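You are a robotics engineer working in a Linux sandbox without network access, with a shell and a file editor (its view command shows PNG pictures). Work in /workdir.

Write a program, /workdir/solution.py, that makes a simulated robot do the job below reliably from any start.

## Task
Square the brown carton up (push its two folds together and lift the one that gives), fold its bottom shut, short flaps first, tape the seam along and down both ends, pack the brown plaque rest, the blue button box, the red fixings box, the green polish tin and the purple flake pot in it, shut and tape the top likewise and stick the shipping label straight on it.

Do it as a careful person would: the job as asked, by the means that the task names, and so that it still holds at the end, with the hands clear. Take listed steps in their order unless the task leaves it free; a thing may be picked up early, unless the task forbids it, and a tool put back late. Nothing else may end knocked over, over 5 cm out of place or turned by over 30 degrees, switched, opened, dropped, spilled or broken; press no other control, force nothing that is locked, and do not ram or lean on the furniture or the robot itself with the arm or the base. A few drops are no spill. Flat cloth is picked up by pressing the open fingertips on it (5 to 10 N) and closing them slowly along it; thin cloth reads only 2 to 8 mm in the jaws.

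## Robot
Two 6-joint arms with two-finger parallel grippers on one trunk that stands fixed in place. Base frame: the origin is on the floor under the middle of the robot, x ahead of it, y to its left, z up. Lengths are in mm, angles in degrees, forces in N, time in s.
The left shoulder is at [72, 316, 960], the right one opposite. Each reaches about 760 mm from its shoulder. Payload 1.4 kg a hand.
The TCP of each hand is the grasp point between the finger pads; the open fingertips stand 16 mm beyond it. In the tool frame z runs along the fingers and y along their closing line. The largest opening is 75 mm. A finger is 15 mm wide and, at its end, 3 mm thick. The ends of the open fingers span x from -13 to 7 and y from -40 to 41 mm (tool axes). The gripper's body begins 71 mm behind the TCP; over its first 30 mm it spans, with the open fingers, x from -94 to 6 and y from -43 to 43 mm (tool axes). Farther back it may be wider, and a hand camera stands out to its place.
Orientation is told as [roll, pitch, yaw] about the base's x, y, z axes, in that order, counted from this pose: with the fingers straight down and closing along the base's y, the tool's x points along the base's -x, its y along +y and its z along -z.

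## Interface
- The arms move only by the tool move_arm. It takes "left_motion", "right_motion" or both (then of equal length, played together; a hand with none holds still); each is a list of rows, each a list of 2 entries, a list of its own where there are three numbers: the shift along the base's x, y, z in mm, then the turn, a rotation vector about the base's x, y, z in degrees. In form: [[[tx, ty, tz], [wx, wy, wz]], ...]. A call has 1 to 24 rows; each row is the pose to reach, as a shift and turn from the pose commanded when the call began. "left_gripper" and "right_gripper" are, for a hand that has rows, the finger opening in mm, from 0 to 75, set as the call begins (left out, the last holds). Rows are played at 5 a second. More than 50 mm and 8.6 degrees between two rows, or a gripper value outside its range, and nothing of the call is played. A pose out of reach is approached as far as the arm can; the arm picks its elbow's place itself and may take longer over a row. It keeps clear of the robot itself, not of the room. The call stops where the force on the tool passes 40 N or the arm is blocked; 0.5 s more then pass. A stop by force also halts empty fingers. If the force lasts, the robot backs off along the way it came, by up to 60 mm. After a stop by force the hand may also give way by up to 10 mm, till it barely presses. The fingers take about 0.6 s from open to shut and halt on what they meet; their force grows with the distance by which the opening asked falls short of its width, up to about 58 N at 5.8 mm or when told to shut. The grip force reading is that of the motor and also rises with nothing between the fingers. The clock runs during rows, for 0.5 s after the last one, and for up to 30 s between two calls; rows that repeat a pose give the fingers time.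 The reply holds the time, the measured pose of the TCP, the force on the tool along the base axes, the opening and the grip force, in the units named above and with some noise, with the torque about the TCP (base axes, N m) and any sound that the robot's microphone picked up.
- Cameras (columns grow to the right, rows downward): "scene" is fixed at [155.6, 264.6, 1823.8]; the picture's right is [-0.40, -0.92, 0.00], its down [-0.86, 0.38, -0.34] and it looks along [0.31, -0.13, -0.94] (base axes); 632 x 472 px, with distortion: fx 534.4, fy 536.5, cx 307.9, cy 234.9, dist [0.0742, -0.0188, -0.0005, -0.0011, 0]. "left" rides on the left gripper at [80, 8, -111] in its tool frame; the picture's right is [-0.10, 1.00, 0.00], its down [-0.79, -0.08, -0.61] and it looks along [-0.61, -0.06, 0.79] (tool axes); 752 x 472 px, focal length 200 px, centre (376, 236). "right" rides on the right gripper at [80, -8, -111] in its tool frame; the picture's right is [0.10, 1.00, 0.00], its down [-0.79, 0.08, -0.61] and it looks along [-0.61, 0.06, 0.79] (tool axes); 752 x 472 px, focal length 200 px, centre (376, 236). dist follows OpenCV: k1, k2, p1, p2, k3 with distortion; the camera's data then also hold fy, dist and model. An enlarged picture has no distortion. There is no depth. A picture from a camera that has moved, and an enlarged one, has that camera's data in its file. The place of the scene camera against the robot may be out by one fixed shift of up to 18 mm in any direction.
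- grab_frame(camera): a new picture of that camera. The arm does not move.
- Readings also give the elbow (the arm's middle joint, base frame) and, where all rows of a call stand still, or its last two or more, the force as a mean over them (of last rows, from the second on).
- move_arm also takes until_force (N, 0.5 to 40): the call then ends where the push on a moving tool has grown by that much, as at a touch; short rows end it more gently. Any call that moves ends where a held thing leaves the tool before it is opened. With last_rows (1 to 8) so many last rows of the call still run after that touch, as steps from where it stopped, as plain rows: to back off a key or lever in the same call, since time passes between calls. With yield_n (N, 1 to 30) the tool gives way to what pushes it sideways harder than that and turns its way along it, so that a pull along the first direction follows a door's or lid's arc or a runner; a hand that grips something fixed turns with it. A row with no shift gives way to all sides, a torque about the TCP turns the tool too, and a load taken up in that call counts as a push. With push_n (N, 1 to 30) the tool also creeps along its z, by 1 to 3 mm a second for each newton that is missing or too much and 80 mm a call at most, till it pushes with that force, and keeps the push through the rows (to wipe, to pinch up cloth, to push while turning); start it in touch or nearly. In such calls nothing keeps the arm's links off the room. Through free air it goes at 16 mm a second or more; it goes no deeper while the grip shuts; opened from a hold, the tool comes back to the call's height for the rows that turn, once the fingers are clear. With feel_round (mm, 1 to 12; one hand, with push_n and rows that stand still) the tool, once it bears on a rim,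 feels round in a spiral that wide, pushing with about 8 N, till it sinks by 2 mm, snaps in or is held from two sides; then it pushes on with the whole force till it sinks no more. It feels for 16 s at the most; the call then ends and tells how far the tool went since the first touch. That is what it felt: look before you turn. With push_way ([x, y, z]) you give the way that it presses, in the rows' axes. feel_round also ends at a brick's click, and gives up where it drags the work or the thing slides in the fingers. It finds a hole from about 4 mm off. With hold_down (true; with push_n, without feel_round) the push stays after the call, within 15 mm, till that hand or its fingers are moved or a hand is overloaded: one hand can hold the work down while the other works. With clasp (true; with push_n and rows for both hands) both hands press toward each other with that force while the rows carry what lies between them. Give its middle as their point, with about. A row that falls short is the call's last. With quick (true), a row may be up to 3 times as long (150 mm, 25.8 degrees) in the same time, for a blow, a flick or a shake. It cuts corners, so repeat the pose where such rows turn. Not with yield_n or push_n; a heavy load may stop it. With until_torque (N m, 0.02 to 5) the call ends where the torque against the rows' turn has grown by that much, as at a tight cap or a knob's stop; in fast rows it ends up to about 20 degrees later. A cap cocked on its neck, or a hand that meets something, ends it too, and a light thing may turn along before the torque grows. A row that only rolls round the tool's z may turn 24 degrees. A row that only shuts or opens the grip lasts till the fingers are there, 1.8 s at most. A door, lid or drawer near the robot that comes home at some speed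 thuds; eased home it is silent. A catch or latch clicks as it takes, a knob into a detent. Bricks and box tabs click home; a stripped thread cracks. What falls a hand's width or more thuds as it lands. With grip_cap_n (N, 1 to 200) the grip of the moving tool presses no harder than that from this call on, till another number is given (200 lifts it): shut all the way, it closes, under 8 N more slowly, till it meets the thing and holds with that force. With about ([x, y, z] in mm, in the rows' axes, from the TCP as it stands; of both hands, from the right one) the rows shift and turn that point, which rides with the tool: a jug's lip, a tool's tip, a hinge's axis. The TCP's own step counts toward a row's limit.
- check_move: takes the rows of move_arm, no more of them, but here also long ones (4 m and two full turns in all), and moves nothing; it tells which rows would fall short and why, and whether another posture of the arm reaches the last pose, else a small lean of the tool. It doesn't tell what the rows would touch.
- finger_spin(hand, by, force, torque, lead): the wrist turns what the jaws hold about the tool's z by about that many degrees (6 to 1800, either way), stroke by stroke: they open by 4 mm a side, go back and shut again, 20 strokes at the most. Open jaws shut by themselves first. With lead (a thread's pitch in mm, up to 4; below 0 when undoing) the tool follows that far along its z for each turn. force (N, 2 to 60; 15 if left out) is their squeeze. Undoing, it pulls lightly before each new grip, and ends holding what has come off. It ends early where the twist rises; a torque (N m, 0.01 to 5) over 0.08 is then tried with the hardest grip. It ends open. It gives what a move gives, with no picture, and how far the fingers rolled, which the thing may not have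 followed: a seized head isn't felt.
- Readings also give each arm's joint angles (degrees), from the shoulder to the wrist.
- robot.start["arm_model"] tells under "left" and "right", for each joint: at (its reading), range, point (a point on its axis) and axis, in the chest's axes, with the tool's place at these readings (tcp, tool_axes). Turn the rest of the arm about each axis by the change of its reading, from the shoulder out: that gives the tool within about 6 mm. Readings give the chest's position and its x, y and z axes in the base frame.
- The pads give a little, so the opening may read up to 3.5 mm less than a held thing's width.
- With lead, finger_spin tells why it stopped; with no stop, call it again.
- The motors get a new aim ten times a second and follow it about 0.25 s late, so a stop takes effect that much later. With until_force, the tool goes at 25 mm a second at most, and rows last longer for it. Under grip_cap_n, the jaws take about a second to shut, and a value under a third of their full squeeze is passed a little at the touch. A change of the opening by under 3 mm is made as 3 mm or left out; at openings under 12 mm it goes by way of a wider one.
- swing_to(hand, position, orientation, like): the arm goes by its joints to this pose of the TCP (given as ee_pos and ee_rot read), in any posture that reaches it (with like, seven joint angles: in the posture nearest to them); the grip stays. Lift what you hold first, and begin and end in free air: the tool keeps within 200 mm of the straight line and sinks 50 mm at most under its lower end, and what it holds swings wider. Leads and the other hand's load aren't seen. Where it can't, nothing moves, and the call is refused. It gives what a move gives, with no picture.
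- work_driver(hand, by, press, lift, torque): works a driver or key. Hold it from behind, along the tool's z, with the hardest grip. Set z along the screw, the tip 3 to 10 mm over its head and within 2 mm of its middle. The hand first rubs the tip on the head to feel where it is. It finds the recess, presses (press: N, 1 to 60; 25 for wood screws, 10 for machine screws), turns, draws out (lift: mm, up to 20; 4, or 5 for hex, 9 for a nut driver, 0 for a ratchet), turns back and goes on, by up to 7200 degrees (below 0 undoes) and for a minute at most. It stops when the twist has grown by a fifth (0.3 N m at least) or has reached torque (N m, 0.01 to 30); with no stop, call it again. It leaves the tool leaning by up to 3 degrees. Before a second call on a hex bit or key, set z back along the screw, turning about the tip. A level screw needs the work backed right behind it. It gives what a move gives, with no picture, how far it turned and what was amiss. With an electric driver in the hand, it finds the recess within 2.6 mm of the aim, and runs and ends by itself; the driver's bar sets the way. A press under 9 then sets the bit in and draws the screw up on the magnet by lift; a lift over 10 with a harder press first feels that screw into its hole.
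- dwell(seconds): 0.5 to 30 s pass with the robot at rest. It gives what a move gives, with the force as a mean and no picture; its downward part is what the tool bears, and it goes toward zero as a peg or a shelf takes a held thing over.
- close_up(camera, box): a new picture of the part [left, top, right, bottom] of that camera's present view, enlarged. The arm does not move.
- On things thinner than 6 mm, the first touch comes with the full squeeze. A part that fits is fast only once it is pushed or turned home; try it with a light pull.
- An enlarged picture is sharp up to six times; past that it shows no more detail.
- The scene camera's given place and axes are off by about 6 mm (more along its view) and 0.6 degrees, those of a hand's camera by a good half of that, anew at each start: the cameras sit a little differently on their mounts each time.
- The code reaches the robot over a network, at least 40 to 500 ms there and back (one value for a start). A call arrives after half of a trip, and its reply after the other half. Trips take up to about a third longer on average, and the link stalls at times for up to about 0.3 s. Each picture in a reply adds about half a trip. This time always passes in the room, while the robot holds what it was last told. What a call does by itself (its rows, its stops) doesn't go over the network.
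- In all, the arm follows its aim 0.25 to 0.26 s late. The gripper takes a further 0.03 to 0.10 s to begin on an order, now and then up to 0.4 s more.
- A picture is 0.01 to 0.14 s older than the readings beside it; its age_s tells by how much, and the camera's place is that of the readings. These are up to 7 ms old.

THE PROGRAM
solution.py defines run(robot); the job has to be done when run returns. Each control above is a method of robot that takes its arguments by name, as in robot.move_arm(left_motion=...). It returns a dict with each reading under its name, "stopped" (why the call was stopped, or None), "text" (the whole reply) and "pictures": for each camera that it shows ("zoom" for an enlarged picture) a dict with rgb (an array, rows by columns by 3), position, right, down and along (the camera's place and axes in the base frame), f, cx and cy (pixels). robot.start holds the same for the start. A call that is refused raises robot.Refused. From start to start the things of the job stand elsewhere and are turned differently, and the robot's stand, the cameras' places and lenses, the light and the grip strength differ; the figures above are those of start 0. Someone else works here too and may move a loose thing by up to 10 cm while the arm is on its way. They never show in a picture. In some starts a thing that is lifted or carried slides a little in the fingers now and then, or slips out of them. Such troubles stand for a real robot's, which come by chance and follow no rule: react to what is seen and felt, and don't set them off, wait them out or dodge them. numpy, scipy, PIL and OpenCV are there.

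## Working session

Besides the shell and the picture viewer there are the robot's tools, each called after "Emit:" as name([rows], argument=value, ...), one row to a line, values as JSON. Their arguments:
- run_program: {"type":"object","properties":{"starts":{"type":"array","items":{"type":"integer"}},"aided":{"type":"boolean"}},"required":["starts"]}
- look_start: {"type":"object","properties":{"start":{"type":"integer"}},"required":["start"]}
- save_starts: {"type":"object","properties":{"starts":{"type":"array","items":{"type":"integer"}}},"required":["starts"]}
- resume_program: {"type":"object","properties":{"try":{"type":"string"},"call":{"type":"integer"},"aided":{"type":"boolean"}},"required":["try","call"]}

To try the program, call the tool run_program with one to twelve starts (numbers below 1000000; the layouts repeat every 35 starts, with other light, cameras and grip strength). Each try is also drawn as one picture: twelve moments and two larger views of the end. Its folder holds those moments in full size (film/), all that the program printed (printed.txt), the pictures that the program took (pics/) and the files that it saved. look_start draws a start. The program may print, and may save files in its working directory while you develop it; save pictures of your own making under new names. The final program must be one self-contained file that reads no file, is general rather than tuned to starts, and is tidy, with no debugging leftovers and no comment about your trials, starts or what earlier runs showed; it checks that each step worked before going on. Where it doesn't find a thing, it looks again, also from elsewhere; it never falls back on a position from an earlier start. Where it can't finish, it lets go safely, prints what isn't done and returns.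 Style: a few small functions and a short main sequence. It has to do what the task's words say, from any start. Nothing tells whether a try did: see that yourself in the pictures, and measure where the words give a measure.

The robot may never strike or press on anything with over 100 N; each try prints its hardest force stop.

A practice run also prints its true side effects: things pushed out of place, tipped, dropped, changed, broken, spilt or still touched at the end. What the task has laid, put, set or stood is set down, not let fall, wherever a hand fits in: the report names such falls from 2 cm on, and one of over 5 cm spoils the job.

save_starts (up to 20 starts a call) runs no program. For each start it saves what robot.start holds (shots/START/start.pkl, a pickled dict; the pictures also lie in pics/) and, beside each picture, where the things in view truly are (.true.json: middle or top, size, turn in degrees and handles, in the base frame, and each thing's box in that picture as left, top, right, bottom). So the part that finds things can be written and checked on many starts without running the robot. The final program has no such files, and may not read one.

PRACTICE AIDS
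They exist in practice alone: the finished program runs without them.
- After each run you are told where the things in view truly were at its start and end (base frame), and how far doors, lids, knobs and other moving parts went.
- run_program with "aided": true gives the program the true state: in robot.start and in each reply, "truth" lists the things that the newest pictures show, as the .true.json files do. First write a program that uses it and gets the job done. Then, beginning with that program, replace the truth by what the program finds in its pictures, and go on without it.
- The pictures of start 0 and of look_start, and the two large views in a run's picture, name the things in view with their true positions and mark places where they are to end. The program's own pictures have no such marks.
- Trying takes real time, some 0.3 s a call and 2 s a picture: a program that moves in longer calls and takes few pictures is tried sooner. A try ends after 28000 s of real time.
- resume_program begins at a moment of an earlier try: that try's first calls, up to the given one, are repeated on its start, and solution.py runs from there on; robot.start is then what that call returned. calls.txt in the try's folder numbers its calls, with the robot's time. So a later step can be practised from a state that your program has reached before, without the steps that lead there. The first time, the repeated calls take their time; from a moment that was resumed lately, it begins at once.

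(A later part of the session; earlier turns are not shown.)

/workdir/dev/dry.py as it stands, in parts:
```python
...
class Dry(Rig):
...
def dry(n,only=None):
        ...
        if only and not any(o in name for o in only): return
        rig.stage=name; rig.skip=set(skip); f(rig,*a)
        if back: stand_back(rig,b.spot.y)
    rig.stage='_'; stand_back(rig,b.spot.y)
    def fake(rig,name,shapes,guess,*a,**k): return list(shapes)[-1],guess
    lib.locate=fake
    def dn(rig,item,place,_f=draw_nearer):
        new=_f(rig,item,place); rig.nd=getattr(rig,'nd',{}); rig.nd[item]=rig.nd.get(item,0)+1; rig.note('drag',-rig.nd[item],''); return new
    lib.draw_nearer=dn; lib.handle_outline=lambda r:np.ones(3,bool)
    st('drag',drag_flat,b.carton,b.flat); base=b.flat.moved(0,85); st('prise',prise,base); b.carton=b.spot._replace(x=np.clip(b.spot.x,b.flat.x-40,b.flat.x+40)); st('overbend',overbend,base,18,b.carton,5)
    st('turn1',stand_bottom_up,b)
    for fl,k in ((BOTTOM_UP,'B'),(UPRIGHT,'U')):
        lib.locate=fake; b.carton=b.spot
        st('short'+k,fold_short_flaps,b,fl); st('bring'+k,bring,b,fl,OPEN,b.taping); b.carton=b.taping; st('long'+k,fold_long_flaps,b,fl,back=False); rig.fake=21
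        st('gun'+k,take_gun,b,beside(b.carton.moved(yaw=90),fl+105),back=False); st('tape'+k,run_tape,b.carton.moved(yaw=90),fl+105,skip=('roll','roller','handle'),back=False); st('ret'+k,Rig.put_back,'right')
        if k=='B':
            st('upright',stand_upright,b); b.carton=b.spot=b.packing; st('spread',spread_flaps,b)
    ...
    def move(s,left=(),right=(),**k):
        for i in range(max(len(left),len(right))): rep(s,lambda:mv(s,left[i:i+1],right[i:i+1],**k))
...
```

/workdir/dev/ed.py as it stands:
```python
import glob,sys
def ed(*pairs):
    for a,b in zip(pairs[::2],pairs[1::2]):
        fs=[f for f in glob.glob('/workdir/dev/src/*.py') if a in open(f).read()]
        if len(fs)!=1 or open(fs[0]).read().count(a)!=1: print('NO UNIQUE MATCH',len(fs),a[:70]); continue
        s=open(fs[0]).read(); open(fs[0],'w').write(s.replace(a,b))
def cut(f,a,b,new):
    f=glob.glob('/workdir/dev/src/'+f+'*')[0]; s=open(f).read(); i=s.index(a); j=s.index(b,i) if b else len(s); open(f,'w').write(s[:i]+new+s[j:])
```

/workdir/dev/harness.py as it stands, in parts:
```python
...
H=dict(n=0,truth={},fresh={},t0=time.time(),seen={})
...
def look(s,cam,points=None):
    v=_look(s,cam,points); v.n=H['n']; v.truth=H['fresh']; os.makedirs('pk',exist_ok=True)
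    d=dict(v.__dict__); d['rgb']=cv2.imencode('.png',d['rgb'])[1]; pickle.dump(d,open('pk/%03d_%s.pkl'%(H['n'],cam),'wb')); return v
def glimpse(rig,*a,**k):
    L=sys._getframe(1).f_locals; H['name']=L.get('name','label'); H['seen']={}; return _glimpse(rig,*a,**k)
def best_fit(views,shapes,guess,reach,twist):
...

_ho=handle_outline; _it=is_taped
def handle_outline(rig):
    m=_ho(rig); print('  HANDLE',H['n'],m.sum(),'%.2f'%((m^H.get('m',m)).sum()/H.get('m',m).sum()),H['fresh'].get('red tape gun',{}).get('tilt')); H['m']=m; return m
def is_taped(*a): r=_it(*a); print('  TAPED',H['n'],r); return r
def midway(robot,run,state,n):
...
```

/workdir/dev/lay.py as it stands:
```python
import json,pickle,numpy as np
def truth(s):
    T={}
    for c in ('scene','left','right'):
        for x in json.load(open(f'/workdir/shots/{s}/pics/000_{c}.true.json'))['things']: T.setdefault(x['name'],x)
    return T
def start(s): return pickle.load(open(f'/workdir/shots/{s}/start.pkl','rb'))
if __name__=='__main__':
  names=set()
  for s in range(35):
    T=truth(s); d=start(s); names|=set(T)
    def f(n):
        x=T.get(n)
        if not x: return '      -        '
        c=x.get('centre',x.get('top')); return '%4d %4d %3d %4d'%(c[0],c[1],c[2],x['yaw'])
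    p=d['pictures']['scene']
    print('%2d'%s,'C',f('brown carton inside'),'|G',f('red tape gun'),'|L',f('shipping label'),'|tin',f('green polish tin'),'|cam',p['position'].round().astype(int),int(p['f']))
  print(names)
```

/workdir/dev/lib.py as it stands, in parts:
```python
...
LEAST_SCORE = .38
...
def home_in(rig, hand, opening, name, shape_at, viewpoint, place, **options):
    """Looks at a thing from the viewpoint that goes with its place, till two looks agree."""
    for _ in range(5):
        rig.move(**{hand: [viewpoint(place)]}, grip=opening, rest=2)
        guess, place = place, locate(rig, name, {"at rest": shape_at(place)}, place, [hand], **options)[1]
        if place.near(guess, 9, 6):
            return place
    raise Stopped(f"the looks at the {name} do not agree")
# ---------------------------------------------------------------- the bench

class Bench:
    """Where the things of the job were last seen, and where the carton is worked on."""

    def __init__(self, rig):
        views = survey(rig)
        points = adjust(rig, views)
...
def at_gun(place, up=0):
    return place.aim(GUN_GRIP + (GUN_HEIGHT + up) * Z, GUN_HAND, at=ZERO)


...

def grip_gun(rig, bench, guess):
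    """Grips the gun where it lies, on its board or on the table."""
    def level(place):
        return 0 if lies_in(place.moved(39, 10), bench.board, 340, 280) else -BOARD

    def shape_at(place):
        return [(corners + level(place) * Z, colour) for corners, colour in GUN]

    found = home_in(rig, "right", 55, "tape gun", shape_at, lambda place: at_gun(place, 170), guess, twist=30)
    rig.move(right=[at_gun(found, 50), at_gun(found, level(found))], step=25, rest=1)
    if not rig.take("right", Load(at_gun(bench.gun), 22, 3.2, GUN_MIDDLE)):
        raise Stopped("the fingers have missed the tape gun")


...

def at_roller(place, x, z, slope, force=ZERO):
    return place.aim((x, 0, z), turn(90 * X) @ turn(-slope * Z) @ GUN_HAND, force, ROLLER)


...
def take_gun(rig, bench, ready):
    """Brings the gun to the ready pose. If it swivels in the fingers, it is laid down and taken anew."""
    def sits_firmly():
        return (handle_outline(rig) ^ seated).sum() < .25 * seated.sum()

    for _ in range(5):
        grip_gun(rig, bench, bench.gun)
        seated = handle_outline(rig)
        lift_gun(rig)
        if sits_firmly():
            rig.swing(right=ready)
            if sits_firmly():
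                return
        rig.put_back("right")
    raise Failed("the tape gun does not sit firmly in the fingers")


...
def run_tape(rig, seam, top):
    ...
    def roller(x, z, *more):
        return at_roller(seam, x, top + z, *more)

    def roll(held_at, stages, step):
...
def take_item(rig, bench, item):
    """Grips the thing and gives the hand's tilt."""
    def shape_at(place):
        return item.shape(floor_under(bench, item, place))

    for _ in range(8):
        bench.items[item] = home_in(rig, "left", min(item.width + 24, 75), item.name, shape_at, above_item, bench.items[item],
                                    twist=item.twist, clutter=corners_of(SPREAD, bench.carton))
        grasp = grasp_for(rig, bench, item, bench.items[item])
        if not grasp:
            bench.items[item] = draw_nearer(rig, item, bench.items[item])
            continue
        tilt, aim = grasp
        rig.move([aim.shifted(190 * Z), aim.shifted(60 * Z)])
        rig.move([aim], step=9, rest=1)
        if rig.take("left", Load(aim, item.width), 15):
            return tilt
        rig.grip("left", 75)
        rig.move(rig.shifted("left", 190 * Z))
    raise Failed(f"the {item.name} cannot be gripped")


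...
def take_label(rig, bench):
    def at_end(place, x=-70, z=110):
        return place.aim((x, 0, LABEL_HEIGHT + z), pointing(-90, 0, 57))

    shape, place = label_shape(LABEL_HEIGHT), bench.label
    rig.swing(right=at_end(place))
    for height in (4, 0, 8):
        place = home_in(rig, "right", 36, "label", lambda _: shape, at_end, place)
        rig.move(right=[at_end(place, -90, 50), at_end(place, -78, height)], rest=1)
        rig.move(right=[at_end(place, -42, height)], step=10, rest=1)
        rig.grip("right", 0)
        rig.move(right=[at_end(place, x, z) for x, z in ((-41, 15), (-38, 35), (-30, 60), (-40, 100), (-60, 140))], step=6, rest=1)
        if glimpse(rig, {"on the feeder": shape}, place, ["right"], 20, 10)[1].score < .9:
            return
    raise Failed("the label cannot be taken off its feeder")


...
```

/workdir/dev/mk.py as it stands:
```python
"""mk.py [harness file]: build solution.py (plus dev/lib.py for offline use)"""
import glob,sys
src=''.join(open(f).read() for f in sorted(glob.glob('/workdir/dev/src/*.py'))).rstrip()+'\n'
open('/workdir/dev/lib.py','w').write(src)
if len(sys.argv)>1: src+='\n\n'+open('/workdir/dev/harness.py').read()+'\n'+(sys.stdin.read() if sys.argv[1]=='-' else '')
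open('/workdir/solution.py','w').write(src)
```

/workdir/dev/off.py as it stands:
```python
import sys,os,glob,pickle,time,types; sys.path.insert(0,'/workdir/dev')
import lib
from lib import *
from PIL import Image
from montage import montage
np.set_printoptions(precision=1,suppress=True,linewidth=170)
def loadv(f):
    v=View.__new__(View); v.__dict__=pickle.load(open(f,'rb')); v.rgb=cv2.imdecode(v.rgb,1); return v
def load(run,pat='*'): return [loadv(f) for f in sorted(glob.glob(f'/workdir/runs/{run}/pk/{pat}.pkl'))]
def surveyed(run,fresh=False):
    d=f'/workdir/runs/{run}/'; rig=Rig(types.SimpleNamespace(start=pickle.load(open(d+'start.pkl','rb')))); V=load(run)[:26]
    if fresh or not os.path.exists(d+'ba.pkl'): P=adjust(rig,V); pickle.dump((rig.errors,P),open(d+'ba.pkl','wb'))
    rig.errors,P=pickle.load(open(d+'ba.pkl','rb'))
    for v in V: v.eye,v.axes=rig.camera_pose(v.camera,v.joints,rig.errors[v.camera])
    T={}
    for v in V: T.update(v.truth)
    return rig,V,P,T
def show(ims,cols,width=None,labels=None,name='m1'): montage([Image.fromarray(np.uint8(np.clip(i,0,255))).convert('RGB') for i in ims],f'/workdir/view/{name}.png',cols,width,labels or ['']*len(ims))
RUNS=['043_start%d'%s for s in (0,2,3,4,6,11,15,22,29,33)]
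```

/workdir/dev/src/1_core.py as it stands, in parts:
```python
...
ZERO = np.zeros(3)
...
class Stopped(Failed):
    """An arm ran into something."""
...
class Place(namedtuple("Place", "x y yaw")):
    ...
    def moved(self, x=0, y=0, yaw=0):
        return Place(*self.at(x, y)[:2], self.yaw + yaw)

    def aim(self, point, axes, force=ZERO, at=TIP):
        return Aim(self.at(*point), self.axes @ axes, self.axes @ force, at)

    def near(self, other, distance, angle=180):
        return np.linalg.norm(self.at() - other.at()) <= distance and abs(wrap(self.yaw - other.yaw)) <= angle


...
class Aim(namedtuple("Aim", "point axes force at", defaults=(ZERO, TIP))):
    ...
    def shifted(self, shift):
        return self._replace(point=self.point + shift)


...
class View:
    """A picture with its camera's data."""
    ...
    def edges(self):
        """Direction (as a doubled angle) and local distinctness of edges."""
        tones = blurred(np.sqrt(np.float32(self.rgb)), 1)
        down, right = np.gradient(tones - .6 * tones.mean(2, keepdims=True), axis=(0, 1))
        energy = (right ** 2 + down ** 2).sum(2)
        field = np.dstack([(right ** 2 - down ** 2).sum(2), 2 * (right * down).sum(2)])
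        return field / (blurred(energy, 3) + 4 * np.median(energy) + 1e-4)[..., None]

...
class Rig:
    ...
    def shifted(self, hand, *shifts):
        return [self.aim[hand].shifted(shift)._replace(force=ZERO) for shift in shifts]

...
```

```bash
cd /workdir/dev; cat hb.py | head -40; cat > /tmp/e.py <<'E'
import sys; sys.path.insert(0,'/workdir/dev')
from ed import *
cut('4','def handle_outline','def grip_gun','''def handle_edges(rig):
    """The edges in that part of the right hand's picture where the gripped handle is."""
    return rig.look("right").edges[12:138, 312:488]


''')
ed('''        return (handle_outline(rig) ^ seated).sum() < .25 * seated.sum()
''','''        return cv2.matchTemplate(handle_edges(rig), seated, cv2.TM_CCORR).max() > .3 * (seated ** 2).sum()
''','''seated = handle_outline(rig)''','''seated = handle_edges(rig)[3:-3, 3:-3]''',
'''def at_roller(place, x, z, slope, force=ZERO):
    return place.aim((x, 0, z),''','''def at_roller(place, x, z, slope, force=ZERO):
    return place.aim((x, 0, z),''',
'''        return at_roller(seam, x, top + z, *more)
''','''        droop = np.interp(x, (-140, 100), (top / 22, 0))
        return at_roller(seam.moved(y=-droop), x, top + z, *more)
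''',
'''    raise Stopped(f"the looks at the {name} do not agree")
''','''    raise Stopped(f"the looks at the {name} do not agree")


def still_there(rig, hand, shape, place):
    """A last look, just before the fingers go round a thing."""
    found = glimpse(rig, {"at rest": shape}, place, [hand], 25, 4)[1]
    return found.score > LEAST_SCORE and found.place.near(place, 10)
''',
'''    rig.move(right=[at_gun(found, 50), at_gun(found, level(found))], step=25, rest=1)
''','''    rig.move(right=[at_gun(found, 65)], rest=1)
    still_there(rig, "right", shape_at(found), found)
    rig.move(right=[at_gun(found, level(found))], step=20, rest=1)
''',
'''        rig.move([aim.shifted(190 * Z), aim.shifted(60 * Z)])
''','''        rig.move([aim.shifted(190 * Z), aim.shifted(65 * Z)], rest=1)
        still_there(rig, "left", shape_at(bench.items[item]), bench.items[item])
''',
'''place, ["right"], 20, 10)[1].score < .9''','''place, ["right"], 115, 15)[1].score < .9''')
E
python /tmp/e.py
python - <<'E'
s=open('/workdir/dev/harness.py').read()
i=s.index('_ho=handle_outline'); j=s.index('def is_taped(*a)')
s=s[:i]+'''_ho=handle_edges; _it=is_taped; _st=still_there
def handle_edges(rig):
    m=_ho(rig); t=sys._getframe(1).f_locals.get('seated') if sys._getframe(1).f_code.co_name=='sits_firmly' else None
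    print('  HANDLE',H['n'],'seat' if t is None else '%.2f'%(cv2.matchTemplate(m,t,cv2.TM_CCORR).max()/(t*t).sum()),H['fresh'].get('red tape gun',{}).get('tilt')); return m
def still_there(rig,hand,*a):
    L=sys._getframe(1).f_locals; H['force']=L['item'].name if 'item' in L else 'tape gun'; r=_st(rig,hand,*a); del H['force']; print('  STILL',H['n'],r); return r
'''+s[j:]
s=s.replace("H['name']=L.get('name','label')","H['name']=H.get('force') or L.get('name','label')")
open('/workdir/dev/harness.py','w').write(s)
s=open('/workdir/dev/dry.py').read().replace("lib.handle_outline=lambda r:np.ones(3,bool)","lib.handle_edges=lambda r:np.ones((9,9),np.float32); lib.still_there=lambda *a:True")
open('/workdir/dev/dry.py','w').write(s)
E
python mk.py - </dev/null
```

```text
from off import *
import re
def groups():
    G=[]
    for d in sorted(glob.glob('/workdir/runs/07[23]_*')):
        run=d.split('/')[-1]; g=None; last=''
        for l in open(d+'/log.txt'):
            m=re.match(r'  HANDLE (\d+)',l)
            if m:
                z=int(re.search(r' r \[(.*?)\]',last)[1].split()[2])
                if z<100: g=[]; G.append((run[1:3]+'_'+run[9:]+':'+m[1],g))
                g.append(load(run,'%03d_*'%int(m[1]))[0].rgb)
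            elif ' r [' in l: last=l
    return G
G=groups()
def mask(rgb,t,k,blur):
    r,g,b=blurred(np.float32(rgb[:215,250:500]),blur).transpose(2,0,1)
    m=cv2.morphologyEx(np.uint8(.6*r+b>t*g+k),cv2.MORPH_OPEN,np.ones((9,9)))
    blobs=cv2.findContours(m,cv2.RETR_EXTERNAL,cv2.CHAIN_APPROX_SIMPLE)[0]
    return cv2.fillConvexPoly(np.zeros(r.shape),cv2.convexHull(max(blobs,key=cv2.contourArea)),1)>0
if __name__=='__main__':
  for t,k,blur in ((2,0,.7),(1.8,0,1),(1.7,5,1),(1.7,10,1),(1.6,15,1),(1.6,25,1),(1.75,5,1)):
    R=[]
    for n,g in G:
        M=[mask(i,t,k,blur) for i in g]; R+=[((m^M[0]).sum()/M[0].sum(),n+'+%d'%(j+1)) for j,m in enumerate(M[1:])]
    R.sort(reverse=True); print(t,k,len(R),'med %.3f'%np.median([r[0] for r in R]),*['%s=%.2f'%(n,x) for x,n in R[:9]])
```

```bash
cd /workdir/dev; grep -n "handle_edges\|still_there\|droop\|handle_outline" src/* harness.py dry.py | cut -c1-170; cat > /tmp/h.py <<'E'
import sys; sys.path.insert(0,'/workdir/dev')
from hb import *
def E(rgb):
    v=View.__new__(View); v.rgb=rgb; return v.edges[12:138,312:488]
R=[]
for n,g in G:
    t=E(g[0])[3:-3,3:-3]
    R+=[(cv2.matchTemplate(E(i),t,cv2.TM_CCORR).max()/(t*t).sum(),n+'+%d'%(j+1)) for j,i in enumerate(g[1:])]
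R.sort(); print(len(R),'med %.2f'%np.median([r[0] for r in R]),*['%s=%.2f'%(n,x) for x,n in R[:16]])
E
OMP_NUM_THREADS=1 python /tmp/h.py
```

```text
src/3_vision.py:214:def still_there(rig, hand, shape, place):
src/4_steps.py:277:def handle_edges(rig):
src/4_steps.py:292:    still_there(rig, "right", shape_at(found), found)
src/4_steps.py:313:        return cv2.matchTemplate(handle_edges(rig), seated, cv2.TM_CCORR).max() > .3 * (seated ** 2).sum()
src/4_steps.py:317:        seated = handle_edges(rig)[3:-3, 3:-3]
src/4_steps.py:343:        droop = np.interp(x, (-140, 100), (top / 22, 0))
src/4_steps.py:344:        return at_roller(seam.moved(y=-droop), x, top + z, *more)
src/5_pack.py:87:        still_there(rig, "left", shape_at(bench.items[item]), bench.items[item])
harness.py:68:_ho=handle_edges; _it=is_taped; _st=still_there
harness.py:69:def handle_edges(rig):
harness.py:72:def still_there(rig,hand,*a):
dry.py:56:    lib.draw_nearer=dn; lib.handle_edges=lambda r:np.ones((9,9),np.float32); lib.still_there=lambda *a:True
112 med 0.80 72_18:440+1=0.08 73_32:135+2=0.24 73_25:135+2=0.28 73_25:135+1=0.28 72_18:359+1=0.50 73_21:141+2=0.51 73_21:345+2=0.52 73_31:338+2=0.52 73_30:430+2=0.54 73_23:345+2=0.54 73_26:142+2=0.54 73_26:341+2=0.54 73_28:346+2=0.55 73_28:142+2=0.55 73_29:325+2=0.55 72_8:537+1=0.55
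```

```bash
cd /workdir/dev; python - <<'E'
from ed import *
ed('.max() > .3 * (seated','.max() > .38 * (seated')
E
python mk.py - </dev/null; python -c "import ast;ast.parse(open('/workdir/solution.py').read())"
```

```text
(no output)
```

Emit:
run_program(starts=[22,25,32,34,2,4,6,8,9,10,13,15], aided=true)

```text
start 22: the program ran to its end; ended at 881 s after 402 calls; force stops 0; side effects: none; picture: runs/075_start22/film.png
truly, at the start (base frame, mm): brown carton middle [479.0, 104.0, 742.0], turned -84.0 degrees; brown plaque rest middle [563.0, 353.0, 767.0], turned -121.0 degrees; brown carton inside top [435.0, 100.0, 828.0], turned -84.0 degrees; blue button box middle [379.0, 514.0, 769.0], turned -121.0 degrees; red fixings box middle [409.0, 398.0, 770.0], turned -121.0 degrees; green polish tin middle [519.0, 426.0, 766.0], turned -121.0 degrees; purple flake pot middle [465.0, 486.0, 774.0], turned -121.0 degrees; shipping label middle [396.0, -411.0, 830.0], turned -93.0 degrees; brown carton back bottom flap middle [403.0, -74.0, 752.0], turned to 0.0 degrees (shut 90.0, open 0.0); order board middle [456.0, 428.0, 747.0], turned -121.0 degrees; brown carton right bottom flap middle [411.0, -109.0, 745.0], turned to -0.0 degrees (shut 90.0, open 0.0); brown carton front bottom flap middle [386.0, 95.0, 742.0], turned to 0.0 degrees (shut 90.0, open 0.0); brown carton left bottom flap middle [386.0, 130.0, 749.0], turned to 0.0 degrees (shut 90.0, open 0.0); brown carton back wall middle [497.0, -65.0, 752.0], turned to 178.0 degrees (shut 90.0, open 0.0); brown carton left wall middle [476.0, 139.0, 749.0], turned to 2.0 degrees (shut 90.0, open 0.0); red tape gun middle [449.0, -257.0, 784.0], turned -3.0 degrees
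truly, at the end (base frame, mm): brown carton middle [479.0, -136.0, 792.0], turned -168.0 degrees; brown plaque rest middle [498.0, -81.0, 759.0], turned 11.0 degrees; brown carton inside top [462.0, -51.0, 748.0], turned -168.0 degrees; shipping label middle [471.0, -85.0, 845.0], turned -75.0 degrees; brown carton right top flap middle [384.0, -67.0, 839.0], turned to 90.0 degrees (shut 90.0, open 0.0); brown carton front top flap middle [470.0, -94.0, 843.0], turned to 90.2 degrees (shut 90.0, open 0.0); red tape gun middle [449.0, -260.0, 784.0], turned -5.0 degrees; brown carton right wall middle [342.0, -76.0, 792.0], turned to 89.8 degrees (shut 90.0, open 0.0); label feeder middle [422.0, -413.0, 792.0], turned -93.0 degrees; brown carton back top flap middle [453.0, -9.0, 843.0], turned to 90.2 degrees (shut 90.0, open 0.0); packing board middle [445.0, -342.0, 747.0], turned -93.0 degrees; brown carton left top flap middle [539.0, -36.0, 839.0], turned to 90.0 degrees (shut 90.0, open 0.0); order board middle [456.0, 428.0, 747.0], turned -121.0 degrees; brown carton front bottom flap middle [470.0, -94.0, 742.0], turned to 90.0 degrees (shut 90.0, open 0.0); brown carton back wall middle [444.0, 34.0, 792.0], turned to 90.2 degrees (shut 90.0, open 0.0)
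truly, parts that move: brown carton back bottom flap turns from 90 (shut) to 0 (open) degrees: 0 at the start, 0 to 90.3 on the way, 90 at the end; brown carton right bottom flap turns from 90 (shut) to 0 (open) degrees: -0 at the start, -0 to 146.4 on the way, 89.7 at the end; brown carton front bottom flap turns from 90 (shut) to 0 (open) degrees: 0 at the start, 0 to 90.3 on the way, 90 at the end; brown carton left bottom flap turns from 90 (shut) to 0 (open) degrees: 0 at the start, 0 to 143.9 on the way, 89.7 at the end; brown carton back wall turns from 90 (shut) to 0 (open) degrees: 178 at the start, 45 to 178 on the way, 90.2 at the end; brown carton left wall turns from 90 (shut) to 0 (open) degrees: 2 at the start, 2 to 117.5 on the way, 89.8 at the end; brown carton left top flap turns from 90 (shut) to 0 (open) degrees: 0 at the start, -78.5 to 137.3 on the way, 90 at the end; brown carton front top flap turns from 90 (shut) to 0 (open) degrees: 0 at the start, -5.7 to 90.3 on the way, 90.2 at the end

start 25: the program ran to its end; ended at 943 s after 407 calls; force stops 0; side effects: none; picture: runs/075_start25/film.png
truly, at the start (base frame, mm): brown carton middle [377.0, 125.0, 742.0], turned -90.0 degrees; brown plaque rest middle [419.0, 534.0, 767.0], turned 61.0 degrees; brown carton inside top [332.0, 125.0, 828.0], turned -90.0 degrees; blue button box middle [606.0, 378.0, 769.0], turned 61.0 degrees; red fixings box middle [573.0, 493.0, 770.0], turned 61.0 degrees; green polish tin middle [464.0, 463.0, 766.0], turned 61.0 degrees; purple flake pot middle [519.0, 403.0, 774.0], turned 61.0 degrees; shipping label middle [357.0, -417.0, 830.0], turned -90.0 degrees; brown carton back bottom flap middle [283.0, -45.0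, 752.0], turned to 0.0 degrees (shut 90.0, open 0.0); brown carton back wall middle [377.0, -45.0, 752.0], turned to 178.0 degrees (shut 90.0, open 0.0); brown carton front bottom flap middle [283.0, 125.0, 742.0], turned to 0.0 degrees (shut 90.0, open 0.0); brown carton left bottom flap middle [287.0, 160.0, 749.0], turned to 0.0 degrees (shut 90.0, open 0.0); brown carton left wall middle [377.0, 160.0, 749.0], turned to 2.0 degrees (shut 90.0, open 0.0); brown carton back top flap middle [471.0, -45.0, 752.0], turned to 0.0 degrees (shut 90.0, open 0.0); order board middle [527.0, 462.0, 747.0], turned 61.0 degrees; brown carton front top flap middle [471.0, 125.0, 742.0], turned to 0.0 degrees (shut 90.0, open 0.0)
truly, at the end (base frame, mm): brown carton middle [458.0, -137.0, 792.0], turned -169.0 degrees; brown carton inside top [442.0, -52.0, 748.0], turned -169.0 degrees; blue button box middle [494.0, -14.0, 761.0], turned -169.0 degrees; shipping label middle [450.0, -93.0, 845.0], turned -80.0 degrees; brown carton right top flap middle [365.0, -66.0, 839.0], turned to 90.0 degrees (shut 90.0, open 0.0); brown carton front top flap middle [450.0, -94.0, 843.0], turned to 90.2 degrees (shut 90.0, open 0.0); red tape gun middle [401.0, -260.0, 784.0], turned -2.0 degrees; label feeder middle [383.0, -417.0, 792.0], turned -90.0 degrees; brown carton right wall middle [322.0, -74.0, 792.0], turned to 89.9 degrees (shut 90.0, open 0.0); brown carton back top flap middle [434.0, -9.0, 843.0], turned to 90.2 degrees (shut 90.0, open 0.0); packing board middle [402.0, -345.0, 747.0], turned -90.0 degrees; brown carton left top flap middle [520.0, -37.0, 839.0], turned to 90.0 degrees (shut 90.0, open 0.0); brown carton front bottom flap middle [450.0, -94.0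, 742.0], turned to 90.0 degrees (shut 90.0, open 0.0); brown carton back wall middle [426.0, 34.0, 792.0], turned to 90.1 degrees (shut 90.0, open 0.0)
truly, parts that move: brown carton back bottom flap turns from 90 (shut) to 0 (open) degrees: 0 at the start, 0 to 90.3 on the way, 90 at the end; brown carton back wall turns from 90 (shut) to 0 (open) degrees: 178 at the start, 45 to 178 on the way, 90.1 at the end; brown carton front bottom flap turns from 90 (shut) to 0 (open) degrees: 0 at the start, 0 to 90.3 on the way, 90 at the end; brown carton left bottom flap turns from 90 (shut) to 0 (open) degrees: 0 at the start, 0 to 144.9 on the way, 89.7 at the end; brown carton left wall turns from 90 (shut) to 0 (open) degrees: 2 at the start, 2 to 135 on the way, 89.9 at the end; brown carton back top flap turns from 90 (shut) to 0 (open) degrees: 0 at the start, -0.2 to 90.3 on the way, 90.2 at the end; brown carton front top flap turns from 90 (shut) to 0 (open) degrees: 0 at the start, -4.7 to 90.3 on the way, 90.2 at the end; brown carton left top flap turns from 90 (shut) to 0 (open) degrees: 0 at the start, -76.2 to 137.2 on the way, 90 at the end

start 32: the program ran to its end; ended at 886 s after 400 calls; force stops 0; side effects: none; picture: runs/075_start32/film.png
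truly, at the start (base frame, mm): brown carton middle [477.0, 125.0, 742.0], turned -90.0 degrees; brown plaque rest middle [462.0, 581.0, 767.0], turned 34.0 degrees; brown carton inside top [432.0, 125.0, 828.0], turned -90.0 degrees; blue button box middle [560.0, 357.0, 769.0], turned 34.0 degrees; red fixings box middle [582.0, 475.0, 770.0], turned 34.0 degrees; green polish tin middle [471.0, 497.0, 766.0], turned 34.0 degrees; purple flake pot middle [494.0, 419.0, 774.0], turned 34.0 degrees; shipping label middle [457.0, -417.0, 830.0], turned -90.0 degrees; label feeder middle [483.0, -417.0, 792.0], turned -90.0 degrees; packing board middle [502.0, -345.0, 747.0], turned -90.0 degrees; red tape gun middle [500.0, -260.0, 784.0], turned 0.0 degrees; brown carton right bottom flap middle [387.0, -80.0, 745.0], turned to -0.0 degrees (shut 90.0, open 0.0); brown carton back bottom flap middle [383.0, -45.0, 752.0], turned to 0.0 degrees (shut 90.0, open 0.0); brown carton right wall middle [477.0, -80.0, 745.0], turned to 2.0 degrees (shut 90.0, open 0.0); brown carton back wall middle [477.0, -45.0, 752.0], turned to 178.0 degrees (shut 90.0, open 0.0); order board middle [527.0, 468.0, 747.0], turned 34.0 degrees
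truly, at the end (base frame, mm): brown carton middle [464.0, -116.0, 792.0], turned -166.0 degrees; brown carton inside top [443.0, -32.0, 748.0], turned -166.0 degrees; shipping label middle [449.0, -69.0, 845.0], turned -75.0 degrees; brown carton right top flap middle [366.0, -52.0, 839.0], turned to 90.0 degrees (shut 90.0, open 0.0); brown carton front top flap middle [453.0, -74.0, 843.0], turned to 90.2 degrees (shut 90.0, open 0.0); brown carton right wall middle [324.0, -62.0, 792.0], turned to 89.9 degrees (shut 90.0, open 0.0); red tape gun middle [501.0, -261.0, 784.0], turned -2.0 degrees; label feeder middle [483.0, -417.0, 792.0], turned -90.0 degrees; brown carton back top flap middle [432.0, 10.0, 843.0], turned to 90.2 degrees (shut 90.0, open 0.0); packing board middle [502.0, -345.0, 747.0], turned -90.0 degrees; brown carton back wall middle [421.0, 52.0, 792.0], turned to 90.1 degrees (shut 90.0, open 0.0); brown carton left top flap middle [519.0, -13.0, 839.0], turned to 90.0 degrees (shut 90.0, open 0.0); brown carton front bottom flap middle [453.0, -74.0, 742.0], turned to 90.0 degrees (shut 90.0, open 0.0)
truly, parts that move: brown carton right bottom flap turns from 90 (shut) to 0 (open) degrees: -0 at the start, -0 to 145.7 on the way, 89.7 at the end; brown carton back bottom flap turns from 90 (shut) to 0 (open) degrees: 0 at the start, -1.4 to 90.3 on the way, 90 at the end; brown carton right wall turns from 90 (shut) to 0 (open) degrees: 2 at the start, 2 to 135 on the way, 89.9 at the end; brown carton back wall turns from 90 (shut) to 0 (open) degrees: 178 at the start, 45 to 178 on the way, 90.1 at the end; brown carton left wall turns from 90 (shut) to 0 (open) degrees: 2 at the start, 2 to 118.7 on the way, 89.9 at the end;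 brown carton left bottom flap turns from 90 (shut) to 0 (open) degrees: 0 at the start, 0 to 145.2 on the way, 89.7 at the end; brown carton left top flap turns from 90 (shut) to 0 (open) degrees: 0 at the start, -78.9 to 137.2 on the way, 90 at the end; brown carton front bottom flap turns from 90 (shut) to 0 (open) degrees: 0 at the start, -1.5 to 90.3 on the way, 90 at the end

start 34: the program ran to its end; ended at 999 s after 420 calls; force stops 0; side effects: none; picture: runs/075_start34/film.png
truly, at the start (base frame, mm): brown plaque rest middle [386.0, 360.0, 767.0], turned 124.0 degrees; brown carton inside top [452.0, 118.0, 828.0], turned -95.0 degrees; blue button box middle [610.0, 457.0, 769.0], turned 124.0 degrees; red fixings box middle [492.0, 480.0, 770.0], turned 124.0 degrees; green polish tin middle [470.0, 369.0, 766.0], turned 124.0 degrees; purple flake pot middle [548.0, 391.0, 774.0], turned 124.0 degrees; shipping label middle [460.0, -412.0, 830.0], turned -85.0 degrees; brown carton back bottom flap middle [388.0, -47.0, 752.0], turned to 0.0 degrees (shut 90.0, open 0.0); brown carton right bottom flap middle [389.0, -83.0, 745.0], turned to -0.0 degrees (shut 90.0, open 0.0); brown carton front bottom flap middle [403.0, 122.0, 742.0], turned to 0.0 degrees (shut 90.0, open 0.0); brown carton back wall middle [481.0, -56.0, 752.0], turned to 178.0 degrees (shut 90.0, open 0.0); brown carton left bottom flap middle [410.0, 156.0, 749.0], turned to 0.0 degrees (shut 90.0, open 0.0); brown carton right wall middle [478.0, -91.0, 745.0], turned to 2.0 degrees (shut 90.0, open 0.0); order board middle [499.0, 424.0, 747.0], turned 124.0 degrees; brown carton left wall middle [499.0, 149.0, 749.0], turned to 2.0 degrees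 (shut 90.0, open 0.0); brown carton back top flap middle [575.0, -64.0, 752.0], turned to 0.0 degrees (shut 90.0, open 0.0)
truly, at the end (base frame, mm): brown carton middle [470.0, -121.0, 792.0], turned -165.0 degrees; brown carton inside top [448.0, -37.0, 748.0], turned -165.0 degrees; shipping label middle [453.0, -73.0, 845.0], turned -76.0 degrees; brown carton right top flap middle [372.0, -56.0, 839.0], turned to 90.0 degrees (shut 90.0, open 0.0); brown carton front top flap middle [459.0, -79.0, 843.0], turned to 90.2 degrees (shut 90.0, open 0.0); brown carton right wall middle [330.0, -67.0, 792.0], turned to 89.9 degrees (shut 90.0, open 0.0); red tape gun middle [489.0, -252.0, 784.0], turned 3.0 degrees; brown carton back top flap middle [437.0, 6.0, 843.0], turned to 90.1 degrees (shut 90.0, open 0.0); label feeder middle [486.0, -410.0, 792.0], turned -85.0 degrees; brown carton left top flap middle [524.0, -17.0, 839.0], turned to 90.0 degrees (shut 90.0, open 0.0); packing board middle [499.0, -337.0, 747.0], turned -85.0 degrees; brown carton back wall middle [426.0, 48.0, 792.0], turned to 90.1 degrees (shut 90.0, open 0.0); brown carton front bottom flap middle [459.0, -79.0, 742.0], turned to 90.0 degrees (shut 90.0, open 0.0); order board middle [499.0, 424.0, 747.0], turned 124.0 degrees
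truly, parts that move: brown carton back bottom flap turns from 90 (shut) to 0 (open) degrees: 0 at the start, 0 to 90.3 on the way, 90 at the end; brown carton right bottom flap turns from 90 (shut) to 0 (open) degrees: -0 at the start, -0 to 147 on the way, 89.7 at the end; brown carton front bottom flap turns from 90 (shut) to 0 (open) degrees: 0 at the start, 0 to 90.3 on the way, 90 at the end; brown carton back wall turns from 90 (shut) to 0 (open) degrees: 178 at the start, 45 to 178 on the way, 90.1 at the end; brown carton left bottom flap turns from 90 (shut) to 0 (open) degrees: 0 at the start, 0 to 143 on the way, 89.7 at the end; brown carton right wall turns from 90 (shut) to 0 (open) degrees: 2 at the start, 2 to 135 on the way, 89.9 at the end; brown carton left wall turns from 90 (shut) to 0 (open) degrees: 2 at the start, 2 to 123.4 on the way, 89.9 at the end; brown carton back top flap turns from 90 (shut) to 0 (open) degrees: 0 at the start, -0.4 to 90.3 on the way, 90.1 at the end

start 2: the program ran to its end; ended at 824 s after 389 calls; force stops 0; side effects: none; picture: runs/075_start2/film.png
truly, at the start (base frame, mm): brown carton middle [382.0, 37.0, 742.0], turned -107.0 degrees; brown plaque rest middle [500.0, 488.0, 767.0], turned -26.0 degrees; brown carton inside top [339.0, 50.0, 828.0], turned -107.0 degrees; blue button box middle [353.0, 293.0, 769.0], turned -26.0 degrees; red fixings box middle [467.0, 331.0, 770.0], turned -26.0 degrees; green polish tin middle [431.0, 439.0, 766.0], turned -26.0 degrees; purple flake pot middle [374.0, 381.0, 774.0], turned -26.0 degrees; shipping label middle [303.0, -522.0, 830.0], turned -93.0 degrees; brown carton back bottom flap middle [243.0, -98.0, 752.0],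 turned to 0.0 degrees (shut 90.0, open 0.0); brown carton front bottom flap middle [292.0, 64.0, 742.0], turned to 0.0 degrees (shut 90.0, open 0.0); brown carton left bottom flap middle [306.0, 97.0, 749.0], turned to 0.0 degrees (shut 90.0, open 0.0); brown carton back wall middle [333.0, -125.0, 752.0], turned to 178.0 degrees (shut 90.0, open 0.0); order board middle [433.0, 376.0, 747.0], turned -26.0 degrees; brown carton right bottom flap middle [237.0, -133.0, 745.0], turned to -0.0 degrees (shut 90.0, open 0.0); brown carton left wall middle [392.0, 71.0, 749.0], turned to 2.0 degrees (shut 90.0, open 0.0); brown carton back top flap middle [423.0, -152.0, 752.0], turned to 0.0 degrees (shut 90.0, open 0.0)
truly, at the end (base frame, mm): brown carton middle [465.0, -128.0, 792.0], turned -168.0 degrees; brown carton inside top [446.0, -43.0, 748.0], turned -168.0 degrees; shipping label middle [452.0, -83.0, 845.0], turned -77.0 degrees; red tape gun middle [353.0, -369.0, 784.0], turned -7.0 degrees; brown carton right top flap middle [369.0, -59.0, 839.0], turned to 90.0 degrees (shut 90.0, open 0.0); brown carton front top flap middle [456.0, -85.0, 843.0], turned to 90.2 degrees (shut 90.0, open 0.0); brown carton right wall middle [327.0, -69.0, 792.0], turned to 89.8 degrees (shut 90.0, open 0.0); order board middle [433.0, 376.0, 747.0], turned -26.0 degrees; label feeder middle [329.0, -524.0, 792.0], turned -93.0 degrees; brown carton back top flap middle [437.0, 0.0, 843.0], turned to 90.2 degrees (shut 90.0, open 0.0); packing board middle [351.0, -453.0, 747.0], turned -93.0 degrees; brown carton back wall middle [428.0, 42.0, 792.0], turned to 90.2 degrees (shut 90.0, open 0.0); brown carton left top flap middle [523.0, -26.0, 839.0], turned to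 90.0 degrees (shut 90.0, open 0.0); brown carton front bottom flap middle [456.0, -85.0, 742.0], turned to 90.0 degrees (shut 90.0, open 0.0)
truly, parts that move: brown carton back bottom flap turns from 90 (shut) to 0 (open) degrees: 0 at the start, 0 to 90.3 on the way, 90 at the end; brown carton front bottom flap turns from 90 (shut) to 0 (open) degrees: 0 at the start, 0 to 90.3 on the way, 90 at the end; brown carton left bottom flap turns from 90 (shut) to 0 (open) degrees: 0 at the start, 0 to 143.8 on the way, 89.7 at the end; brown carton back wall turns from 90 (shut) to 0 (open) degrees: 178 at the start, 45 to 178 on the way, 90.2 at the end; brown carton right bottom flap turns from 90 (shut) to 0 (open) degrees: -0 at the start, -0 to 143.4 on the way, 89.7 at the end; brown carton left wall turns from 90 (shut) to 0 (open) degrees: 2 at the start, 2 to 117.6 on the way, 89.8 at the end; brown carton back top flap turns from 90 (shut) to 0 (open) degrees: 0 at the start, 0 to 90.3 on the way, 90.2 at the end; brown carton right top flap turns from 90 (shut) to 0 (open) degrees: -0 at the start, -72.8 to 135.2 on the way, 90 at the end

start 4: the program ran to its end; ended at 1040 s after 422 calls; force stops 0; side effects: none; picture: runs/075_start4/film.png
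truly, at the start (base frame, mm): brown plaque rest middle [735.0, 409.0, 767.0], turned -91.0 degrees; brown carton inside top [400.0, 126.0, 828.0], turned -94.0 degrees; blue button box middle [496.0, 458.0, 769.0], turned -91.0 degrees; red fixings box middle [580.0, 372.0, 770.0], turned -91.0 degrees; green polish tin middle [661.0, 450.0, 766.0], turned -91.0 degrees; purple flake pot middle [585.0, 477.0, 774.0], turned -91.0 degrees; shipping label middle [456.0, -414.0, 830.0], turned -88.0 degrees; brown carton back bottom flap middle [340.0, -41.0, 752.0], turned to 0.0 degrees (shut 90.0, open 0.0); brown carton back wall middle [434.0, -47.0, 752.0], turned to 178.0 degrees (shut 90.0, open 0.0); brown carton front bottom flap middle [351.0, 129.0, 742.0], turned to 0.0 degrees (shut 90.0, open 0.0); brown carton left bottom flap middle [357.0, 164.0, 749.0], turned to 0.0 degrees (shut 90.0, open 0.0); brown carton back top flap middle [528.0, -53.0, 752.0], turned to 0.0 degrees (shut 90.0, open 0.0); brown carton left wall middle [447.0, 158.0, 749.0], turned to 2.0 degrees (shut 90.0, open 0.0); brown carton front top flap middle [538.0, 117.0, 742.0], turned to 0.0 degrees (shut 90.0, open 0.0); red tape gun middle [494.0, -255.0, 784.0], turned 2.0 degrees; brown carton left top flap middle [537.0, 152.0, 749.0], turned to 0.0 degrees (shut 90.0, open 0.0)
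truly, at the end (base frame, mm): brown carton middle [474.0, -124.0, 792.0], turned -168.0 degrees; brown plaque rest middle [492.0, -72.0, 759.0], turned -166.0 degrees; brown carton inside top [456.0, -39.0, 748.0], turned -168.0 degrees; shipping label middle [461.0, -78.0, 845.0], turned -77.0 degrees; brown carton right top flap middle [379.0, -56.0, 839.0], turned to 90.0 degrees (shut 90.0, open 0.0); brown carton front top flap middle [465.0, -82.0, 843.0], turned to 90.2 degrees (shut 90.0, open 0.0); brown carton right wall middle [337.0, -65.0, 792.0], turned to 89.9 degrees (shut 90.0, open 0.0); red tape gun middle [493.0, -254.0, 784.0], turned 0.0 degrees; brown carton back top flap middle [447.0, 4.0, 843.0], turned to 90.2 degrees (shut 90.0, open 0.0); label feeder middle [482.0, -413.0, 792.0], turned -88.0 degrees; brown carton left top flap middle [533.0, -22.0, 839.0], turned to 90.0 degrees (shut 90.0, open 0.0); packing board middle [498.0, -340.0, 747.0], turned -88.0 degrees; brown carton back wall middle [438.0, 46.0, 792.0], turned to 90.1 degrees (shut 90.0, open 0.0); brown carton front bottom flap middle [465.0, -82.0, 742.0], turned to 90.0 degrees (shut 90.0, open 0.0)
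truly, parts that move: brown carton back bottom flap turns from 90 (shut) to 0 (open) degrees: 0 at the start, 0 to 90.3 on the way, 90 at the end; brown carton back wall turns from 90 (shut) to 0 (open) degrees: 178 at the start, 45 to 178 on the way, 90.1 at the end; brown carton front bottom flap turns from 90 (shut) to 0 (open) degrees: 0 at the start, 0 to 90.3 on the way, 90 at the end; brown carton left bottom flap turns from 90 (shut) to 0 (open) degrees: 0 at the start, 0 to 145.9 on the way, 89.7 at the end; brown carton back top flap turns from 90 (shut) to 0 (open) degrees: 0 at the start, -0.4 to 90.3 on the way, 90.2 at the end; brown carton left wall turns from 90 (shut) to 0 (open) degrees: 2 at the start, 2 to 122.6 on the way, 89.9 at the end; brown carton front top flap turns from 90 (shut) to 0 (open) degrees: 0 at the start, -7.6 to 90.3 on the way, 90.2 at the end; brown carton left top flap turns from 90 (shut) to 0 (open) degrees: 0 at the start, -75.5 to 137.2 on the way, 90 at the end

start 6: the program ran to its end; ended at 865 s after 372 calls; force stops 0; side effects: none; picture: runs/075_start6/film.png
truly, at the start (base frame, mm): brown carton middle [512.0, 27.0, 742.0], turned -89.0 degrees; brown plaque rest middle [486.0, 492.0, 767.0], turned 43.0 degrees; brown carton inside top [467.0, 27.0, 828.0], turned -89.0 degrees; blue button box middle [619.0, 287.0, 769.0], turned 43.0 degrees; red fixings box middle [622.0, 407.0, 770.0], turned 43.0 degrees; green polish tin middle [509.0, 410.0, 766.0], turned 43.0 degrees; purple flake pot middle [544.0, 337.0, 774.0], turned 43.0 degrees; shipping label middle [494.0, -530.0, 830.0], turned -92.0 degrees; label feeder middle [520.0, -531.0, 792.0], turned -92.0 degrees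; red tape gun middle [544.0, -374.0, 784.0], turned -2.0 degrees; packing board middle [542.0, -460.0, 747.0], turned -92.0 degrees; brown carton right bottom flap middle [426.0, -179.0, 745.0], turned to -0.0 degrees (shut 90.0, open 0.0); brown carton back bottom flap middle [421.0, -144.0, 752.0], turned to 0.0 degrees (shut 90.0, open 0.0); brown carton back wall middle [515.0, -143.0, 752.0], turned to 178.0 degrees (shut 90.0, open 0.0); order board middle [569.0, 391.0, 747.0], turned 43.0 degrees
truly, at the end (base frame, mm): brown carton middle [459.0, -115.0, 792.0], turned -166.0 degrees; brown carton inside top [437.0, -31.0, 748.0], turned -166.0 degrees; blue button box middle [484.0, 8.0, 761.0], turned -165.0 degrees; shipping label middle [451.0, -75.0, 845.0], turned -77.0 degrees; brown carton right top flap middle [361.0, -50.0, 839.0], turned to 90.0 degrees (shut 90.0, open 0.0); brown carton front top flap middle [448.0, -73.0, 843.0], turned to 90.2 degrees (shut 90.0, open 0.0); brown carton back top flap middle [427.0, 11.0, 843.0], turned to 90.2 degrees (shut 90.0, open 0.0); brown carton right wall middle [319.0, -61.0, 792.0], turned to 89.9 degrees (shut 90.0, open 0.0); brown carton back wall middle [416.0, 53.0, 792.0], turned to 90.1 degrees (shut 90.0, open 0.0); red tape gun middle [543.0, -371.0, 784.0], turned -4.0 degrees; brown carton left top flap middle [514.0, -11.0, 839.0], turned to 90.0 degrees (shut 90.0, open 0.0)
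truly, parts that move: brown carton right bottom flap turns from 90 (shut) to 0 (open) degrees: -0 at the start, -0 to 147.1 on the way, 89.7 at the end; brown carton back bottom flap turns from 90 (shut) to 0 (open) degrees: 0 at the start, -0.3 to 90.4 on the way, 90 at the end; brown carton back wall turns from 90 (shut) to 0 (open) degrees: 178 at the start, 45 to 178 on the way, 90.1 at the end; brown carton back top flap turns from 90 (shut) to 0 (open) degrees: 0 at the start, 0 to 90.3 on the way, 90.2 at the end; brown carton right wall turns from 90 (shut) to 0 (open) degrees: 2 at the start, 2 to 135 on the way, 89.9 at the end; brown carton left bottom flap turns from 90 (shut) to 0 (open) degrees: 0 at the start, 0 to 146.5 on the way, 89.7 at the end; brown carton left wall turns from 90 (shut) to 0 (open) degrees: 2 at the start, 2 to 118 on the way, 89.9 at the end; brown carton front bottom flap turns from 90 (shut) to 0 (open) degrees: 0 at the start, -0.5 to 90.3 on the way, 90 at the end

start 8: the program ran to its end; ended at 847 s after 399 calls; force stops 0; side effects: none; picture: runs/075_start8/film.png
truly, at the start (base frame, mm): brown carton middle [483.0, 92.0, 742.0], turned -73.0 degrees; brown plaque rest middle [615.0, 543.0, 767.0], turned -5.0 degrees; brown carton inside top [441.0, 79.0, 828.0], turned -73.0 degrees; blue button box middle [551.0, 307.0, 769.0], turned -5.0 degrees; red fixings box middle [642.0, 385.0, 770.0], turned -5.0 degrees; green polish tin middle [569.0, 471.0, 766.0], turned -5.0 degrees; purple flake pot middle [538.0, 397.0, 774.0], turned -5.0 degrees; shipping label middle [517.0, -437.0, 830.0], turned -90.0 degrees; brown carton front bottom flap middle [393.0, 64.0, 742.0], turned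 to 0.0 degrees (shut 90.0, open 0.0); brown carton back bottom flap middle [443.0, -98.0, 752.0], turned to 0.0 degrees (shut 90.0, open 0.0); brown carton left bottom flap middle [387.0, 99.0, 749.0], turned to 0.0 degrees (shut 90.0, open 0.0); brown carton back wall middle [533.0, -71.0, 752.0], turned to 178.0 degrees (shut 90.0, open 0.0); brown carton left wall middle [473.0, 125.0, 749.0], turned to 2.0 degrees (shut 90.0, open 0.0); brown carton left top flap middle [559.0, 151.0, 749.0], turned to 0.0 degrees (shut 90.0, open 0.0); brown carton front top flap middle [573.0, 119.0, 742.0], turned to 0.0 degrees (shut 90.0, open 0.0); brown carton back top flap middle [622.0, -44.0, 752.0], turned to 0.0 degrees (shut 90.0, open 0.0)
truly, at the end (base frame, mm): brown carton middle [476.0, -144.0, 792.0], turned -170.0 degrees; brown carton inside top [461.0, -58.0, 748.0], turned -170.0 degrees; blue button box middle [513.0, -25.0, 761.0], turned -171.0 degrees; red fixings box middle [393.0, -111.0, 762.0], turned -172.0 degrees; shipping label middle [468.0, -97.0, 845.0], turned -79.0 degrees; brown carton right top flap middle [384.0, -72.0, 839.0], turned to 90.0 degrees (shut 90.0, open 0.0); brown carton front top flap middle [469.0, -101.0, 843.0], turned to 90.2 degrees (shut 90.0, open 0.0); brown carton right wall middle [341.0, -79.0, 792.0], turned to 89.8 degrees (shut 90.0, open 0.0); brown carton back top flap middle [453.0, -15.0, 843.0], turned to 90.2 degrees (shut 90.0, open 0.0); brown carton left top flap middle [539.0, -45.0, 839.0], turned to 90.0 degrees (shut 90.0, open 0.0); red tape gun middle [563.0, -278.0, 784.0], turned -4.0 degrees; brown carton back wall middle [446.0, 27.0, 792.0], turned to 90.2 degrees (shut 90.0, open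 0.0); label feeder middle [543.0, -437.0, 792.0], turned -90.0 degrees; brown carton front bottom flap middle [469.0, -101.0, 742.0], turned to 90.0 degrees (shut 90.0, open 0.0)
truly, parts that move: brown carton front bottom flap turns from 90 (shut) to 0 (open) degrees: 0 at the start, 0 to 90.3 on the way, 90 at the end; brown carton back bottom flap turns from 90 (shut) to 0 (open) degrees: 0 at the start, 0 to 90.3 on the way, 90 at the end; brown carton left bottom flap turns from 90 (shut) to 0 (open) degrees: 0 at the start, 0 to 147.4 on the way, 89.7 at the end; brown carton back wall turns from 90 (shut) to 0 (open) degrees: 178 at the start, 45 to 178 on the way, 90.2 at the end; brown carton left wall turns from 90 (shut) to 0 (open) degrees: 2 at the start, 2 to 120.6 on the way, 89.8 at the end; brown carton left top flap turns from 90 (shut) to 0 (open) degrees: 0 at the start, -78.9 to 137.3 on the way, 90 at the end; brown carton front top flap turns from 90 (shut) to 0 (open) degrees: 0 at the start, -6.1 to 90.3 on the way, 90.2 at the end; brown carton back top flap turns from 90 (shut) to 0 (open) degrees: 0 at the start, 0 to 90.3 on the way, 90.2 at the end

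start 9: the program ran to its end; ended at 1160 s after 495 calls; force stops 0; side effects: none; picture: runs/075_start9/film.png
truly, at the start (base frame, mm): brown carton middle [493.0, 103.0, 742.0], turned -89.0 degrees; brown plaque rest middle [536.0, 378.0, 767.0], turned 85.0 degrees; brown carton inside top [448.0, 102.0, 828.0], turned -89.0 degrees; blue button box middle [771.0, 310.0, 769.0], turned 85.0 degrees; red fixings box middle [694.0, 403.0, 770.0], turned 85.0 degrees; green polish tin middle [607.0, 331.0, 766.0], turned 85.0 degrees; purple flake pot middle [681.0, 299.0, 774.0], turned 85.0 degrees; shipping label middle [456.0, -497.0, 830.0], turned -86.0 degrees; brown carton back bottom flap middle [401.0, -68.0, 752.0], turned to 0.0 degrees (shut 90.0, open 0.0); brown carton front bottom flap middle [399.0, 102.0, 742.0], turned to 0.0 degrees (shut 90.0, open 0.0); brown carton back wall middle [495.0, -67.0, 752.0], turned to 178.0 degrees (shut 90.0, open 0.0); brown carton left bottom flap middle [403.0, 137.0, 749.0], turned to 0.0 degrees (shut 90.0, open 0.0); brown carton left wall middle [493.0, 138.0, 749.0], turned to 2.0 degrees (shut 90.0, open 0.0); brown carton back top flap middle [589.0, -66.0, 752.0], turned to 0.0 degrees (shut 90.0, open 0.0); red tape gun middle [488.0, -337.0, 784.0], turned 4.0 degrees; brown carton front top flap middle [587.0, 104.0, 742.0], turned to 0.0 degrees (shut 90.0, open 0.0)
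truly, at the end (base frame, mm): brown carton middle [467.0, -133.0, 792.0], turned -169.0 degrees; brown plaque rest middle [489.0, -79.0, 759.0], turned -170.0 degrees; brown carton inside top [450.0, -48.0, 748.0], turned -169.0 degrees; blue button box middle [505.0, -11.0, 761.0], turned 10.0 degrees; red fixings box middle [387.0, -101.0, 762.0], turned -169.0 degrees; green polish tin middle [371.0, -40.0, 758.0], turned -89.0 degrees; purple flake pot middle [435.0, -25.0, 762.0], turned -86.0 degrees; shipping label middle [461.0, -87.0, 845.0], turned -79.0 degrees; brown carton right top flap middle [373.0, -63.0, 839.0], turned to 90.0 degrees (shut 90.0, open 0.0); brown carton front top flap middle [459.0, -91.0, 843.0], turned to 90.2 degrees (shut 90.0, open 0.0); brown carton right wall middle [330.0, -71.0, 792.0], turned to 89.7 degrees (shut 90.0, open 0.0); red tape gun middle [488.0, -337.0, 784.0], turned 1.0 degrees; brown carton back top flap middle [441.0, -5.0, 843.0], turned to 90.2 degrees (shut 90.0, open 0.0); brown carton back wall middle [433.0, 37.0, 792.0], turned to 90.3 degrees (shut 90.0, open 0.0); label feeder middle [482.0, -495.0, 792.0], turned -86.0 degrees; brown carton left top flap middle [527.0, -33.0, 839.0], turned to 90.0 degrees (shut 90.0, open 0.0)
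truly, parts that move: brown carton back bottom flap turns from 90 (shut) to 0 (open) degrees: 0 at the start, 0 to 90.3 on the way, 90 at the end; brown carton front bottom flap turns from 90 (shut) to 0 (open) degrees: 0 at the start, 0 to 90.3 on the way, 90 at the end; brown carton back wall turns from 90 (shut) to 0 (open) degrees: 178 at the start, 45 to 178 on the way, 90.3 at the end; brown carton left bottom flap turns from 90 (shut) to 0 (open) degrees: 0 at the start, 0 to 144.5 on the way, 89.7 at the end; brown carton left wall turns from 90 (shut) to 0 (open) degrees: 2 at the start, 2 to 117.8 on the way, 89.7 at the end; brown carton back top flap turns from 90 (shut) to 0 (open) degrees: 0 at the start, -0.2 to 90.3 on the way, 90.2 at the end; brown carton front top flap turns from 90 (shut) to 0 (open) degrees: 0 at the start, -6.7 to 90.3 on the way, 90.2 at the end; brown carton left top flap turns from 90 (shut) to 0 (open) degrees: 0 at the start, -77.5 to 137.3 on the way, 90 at the end

start 10: the program ran to its end; ended at 1343 s after 580 calls; force stops 1, the hardest at 40 N; side effects: none; picture: runs/075_start10/film.png
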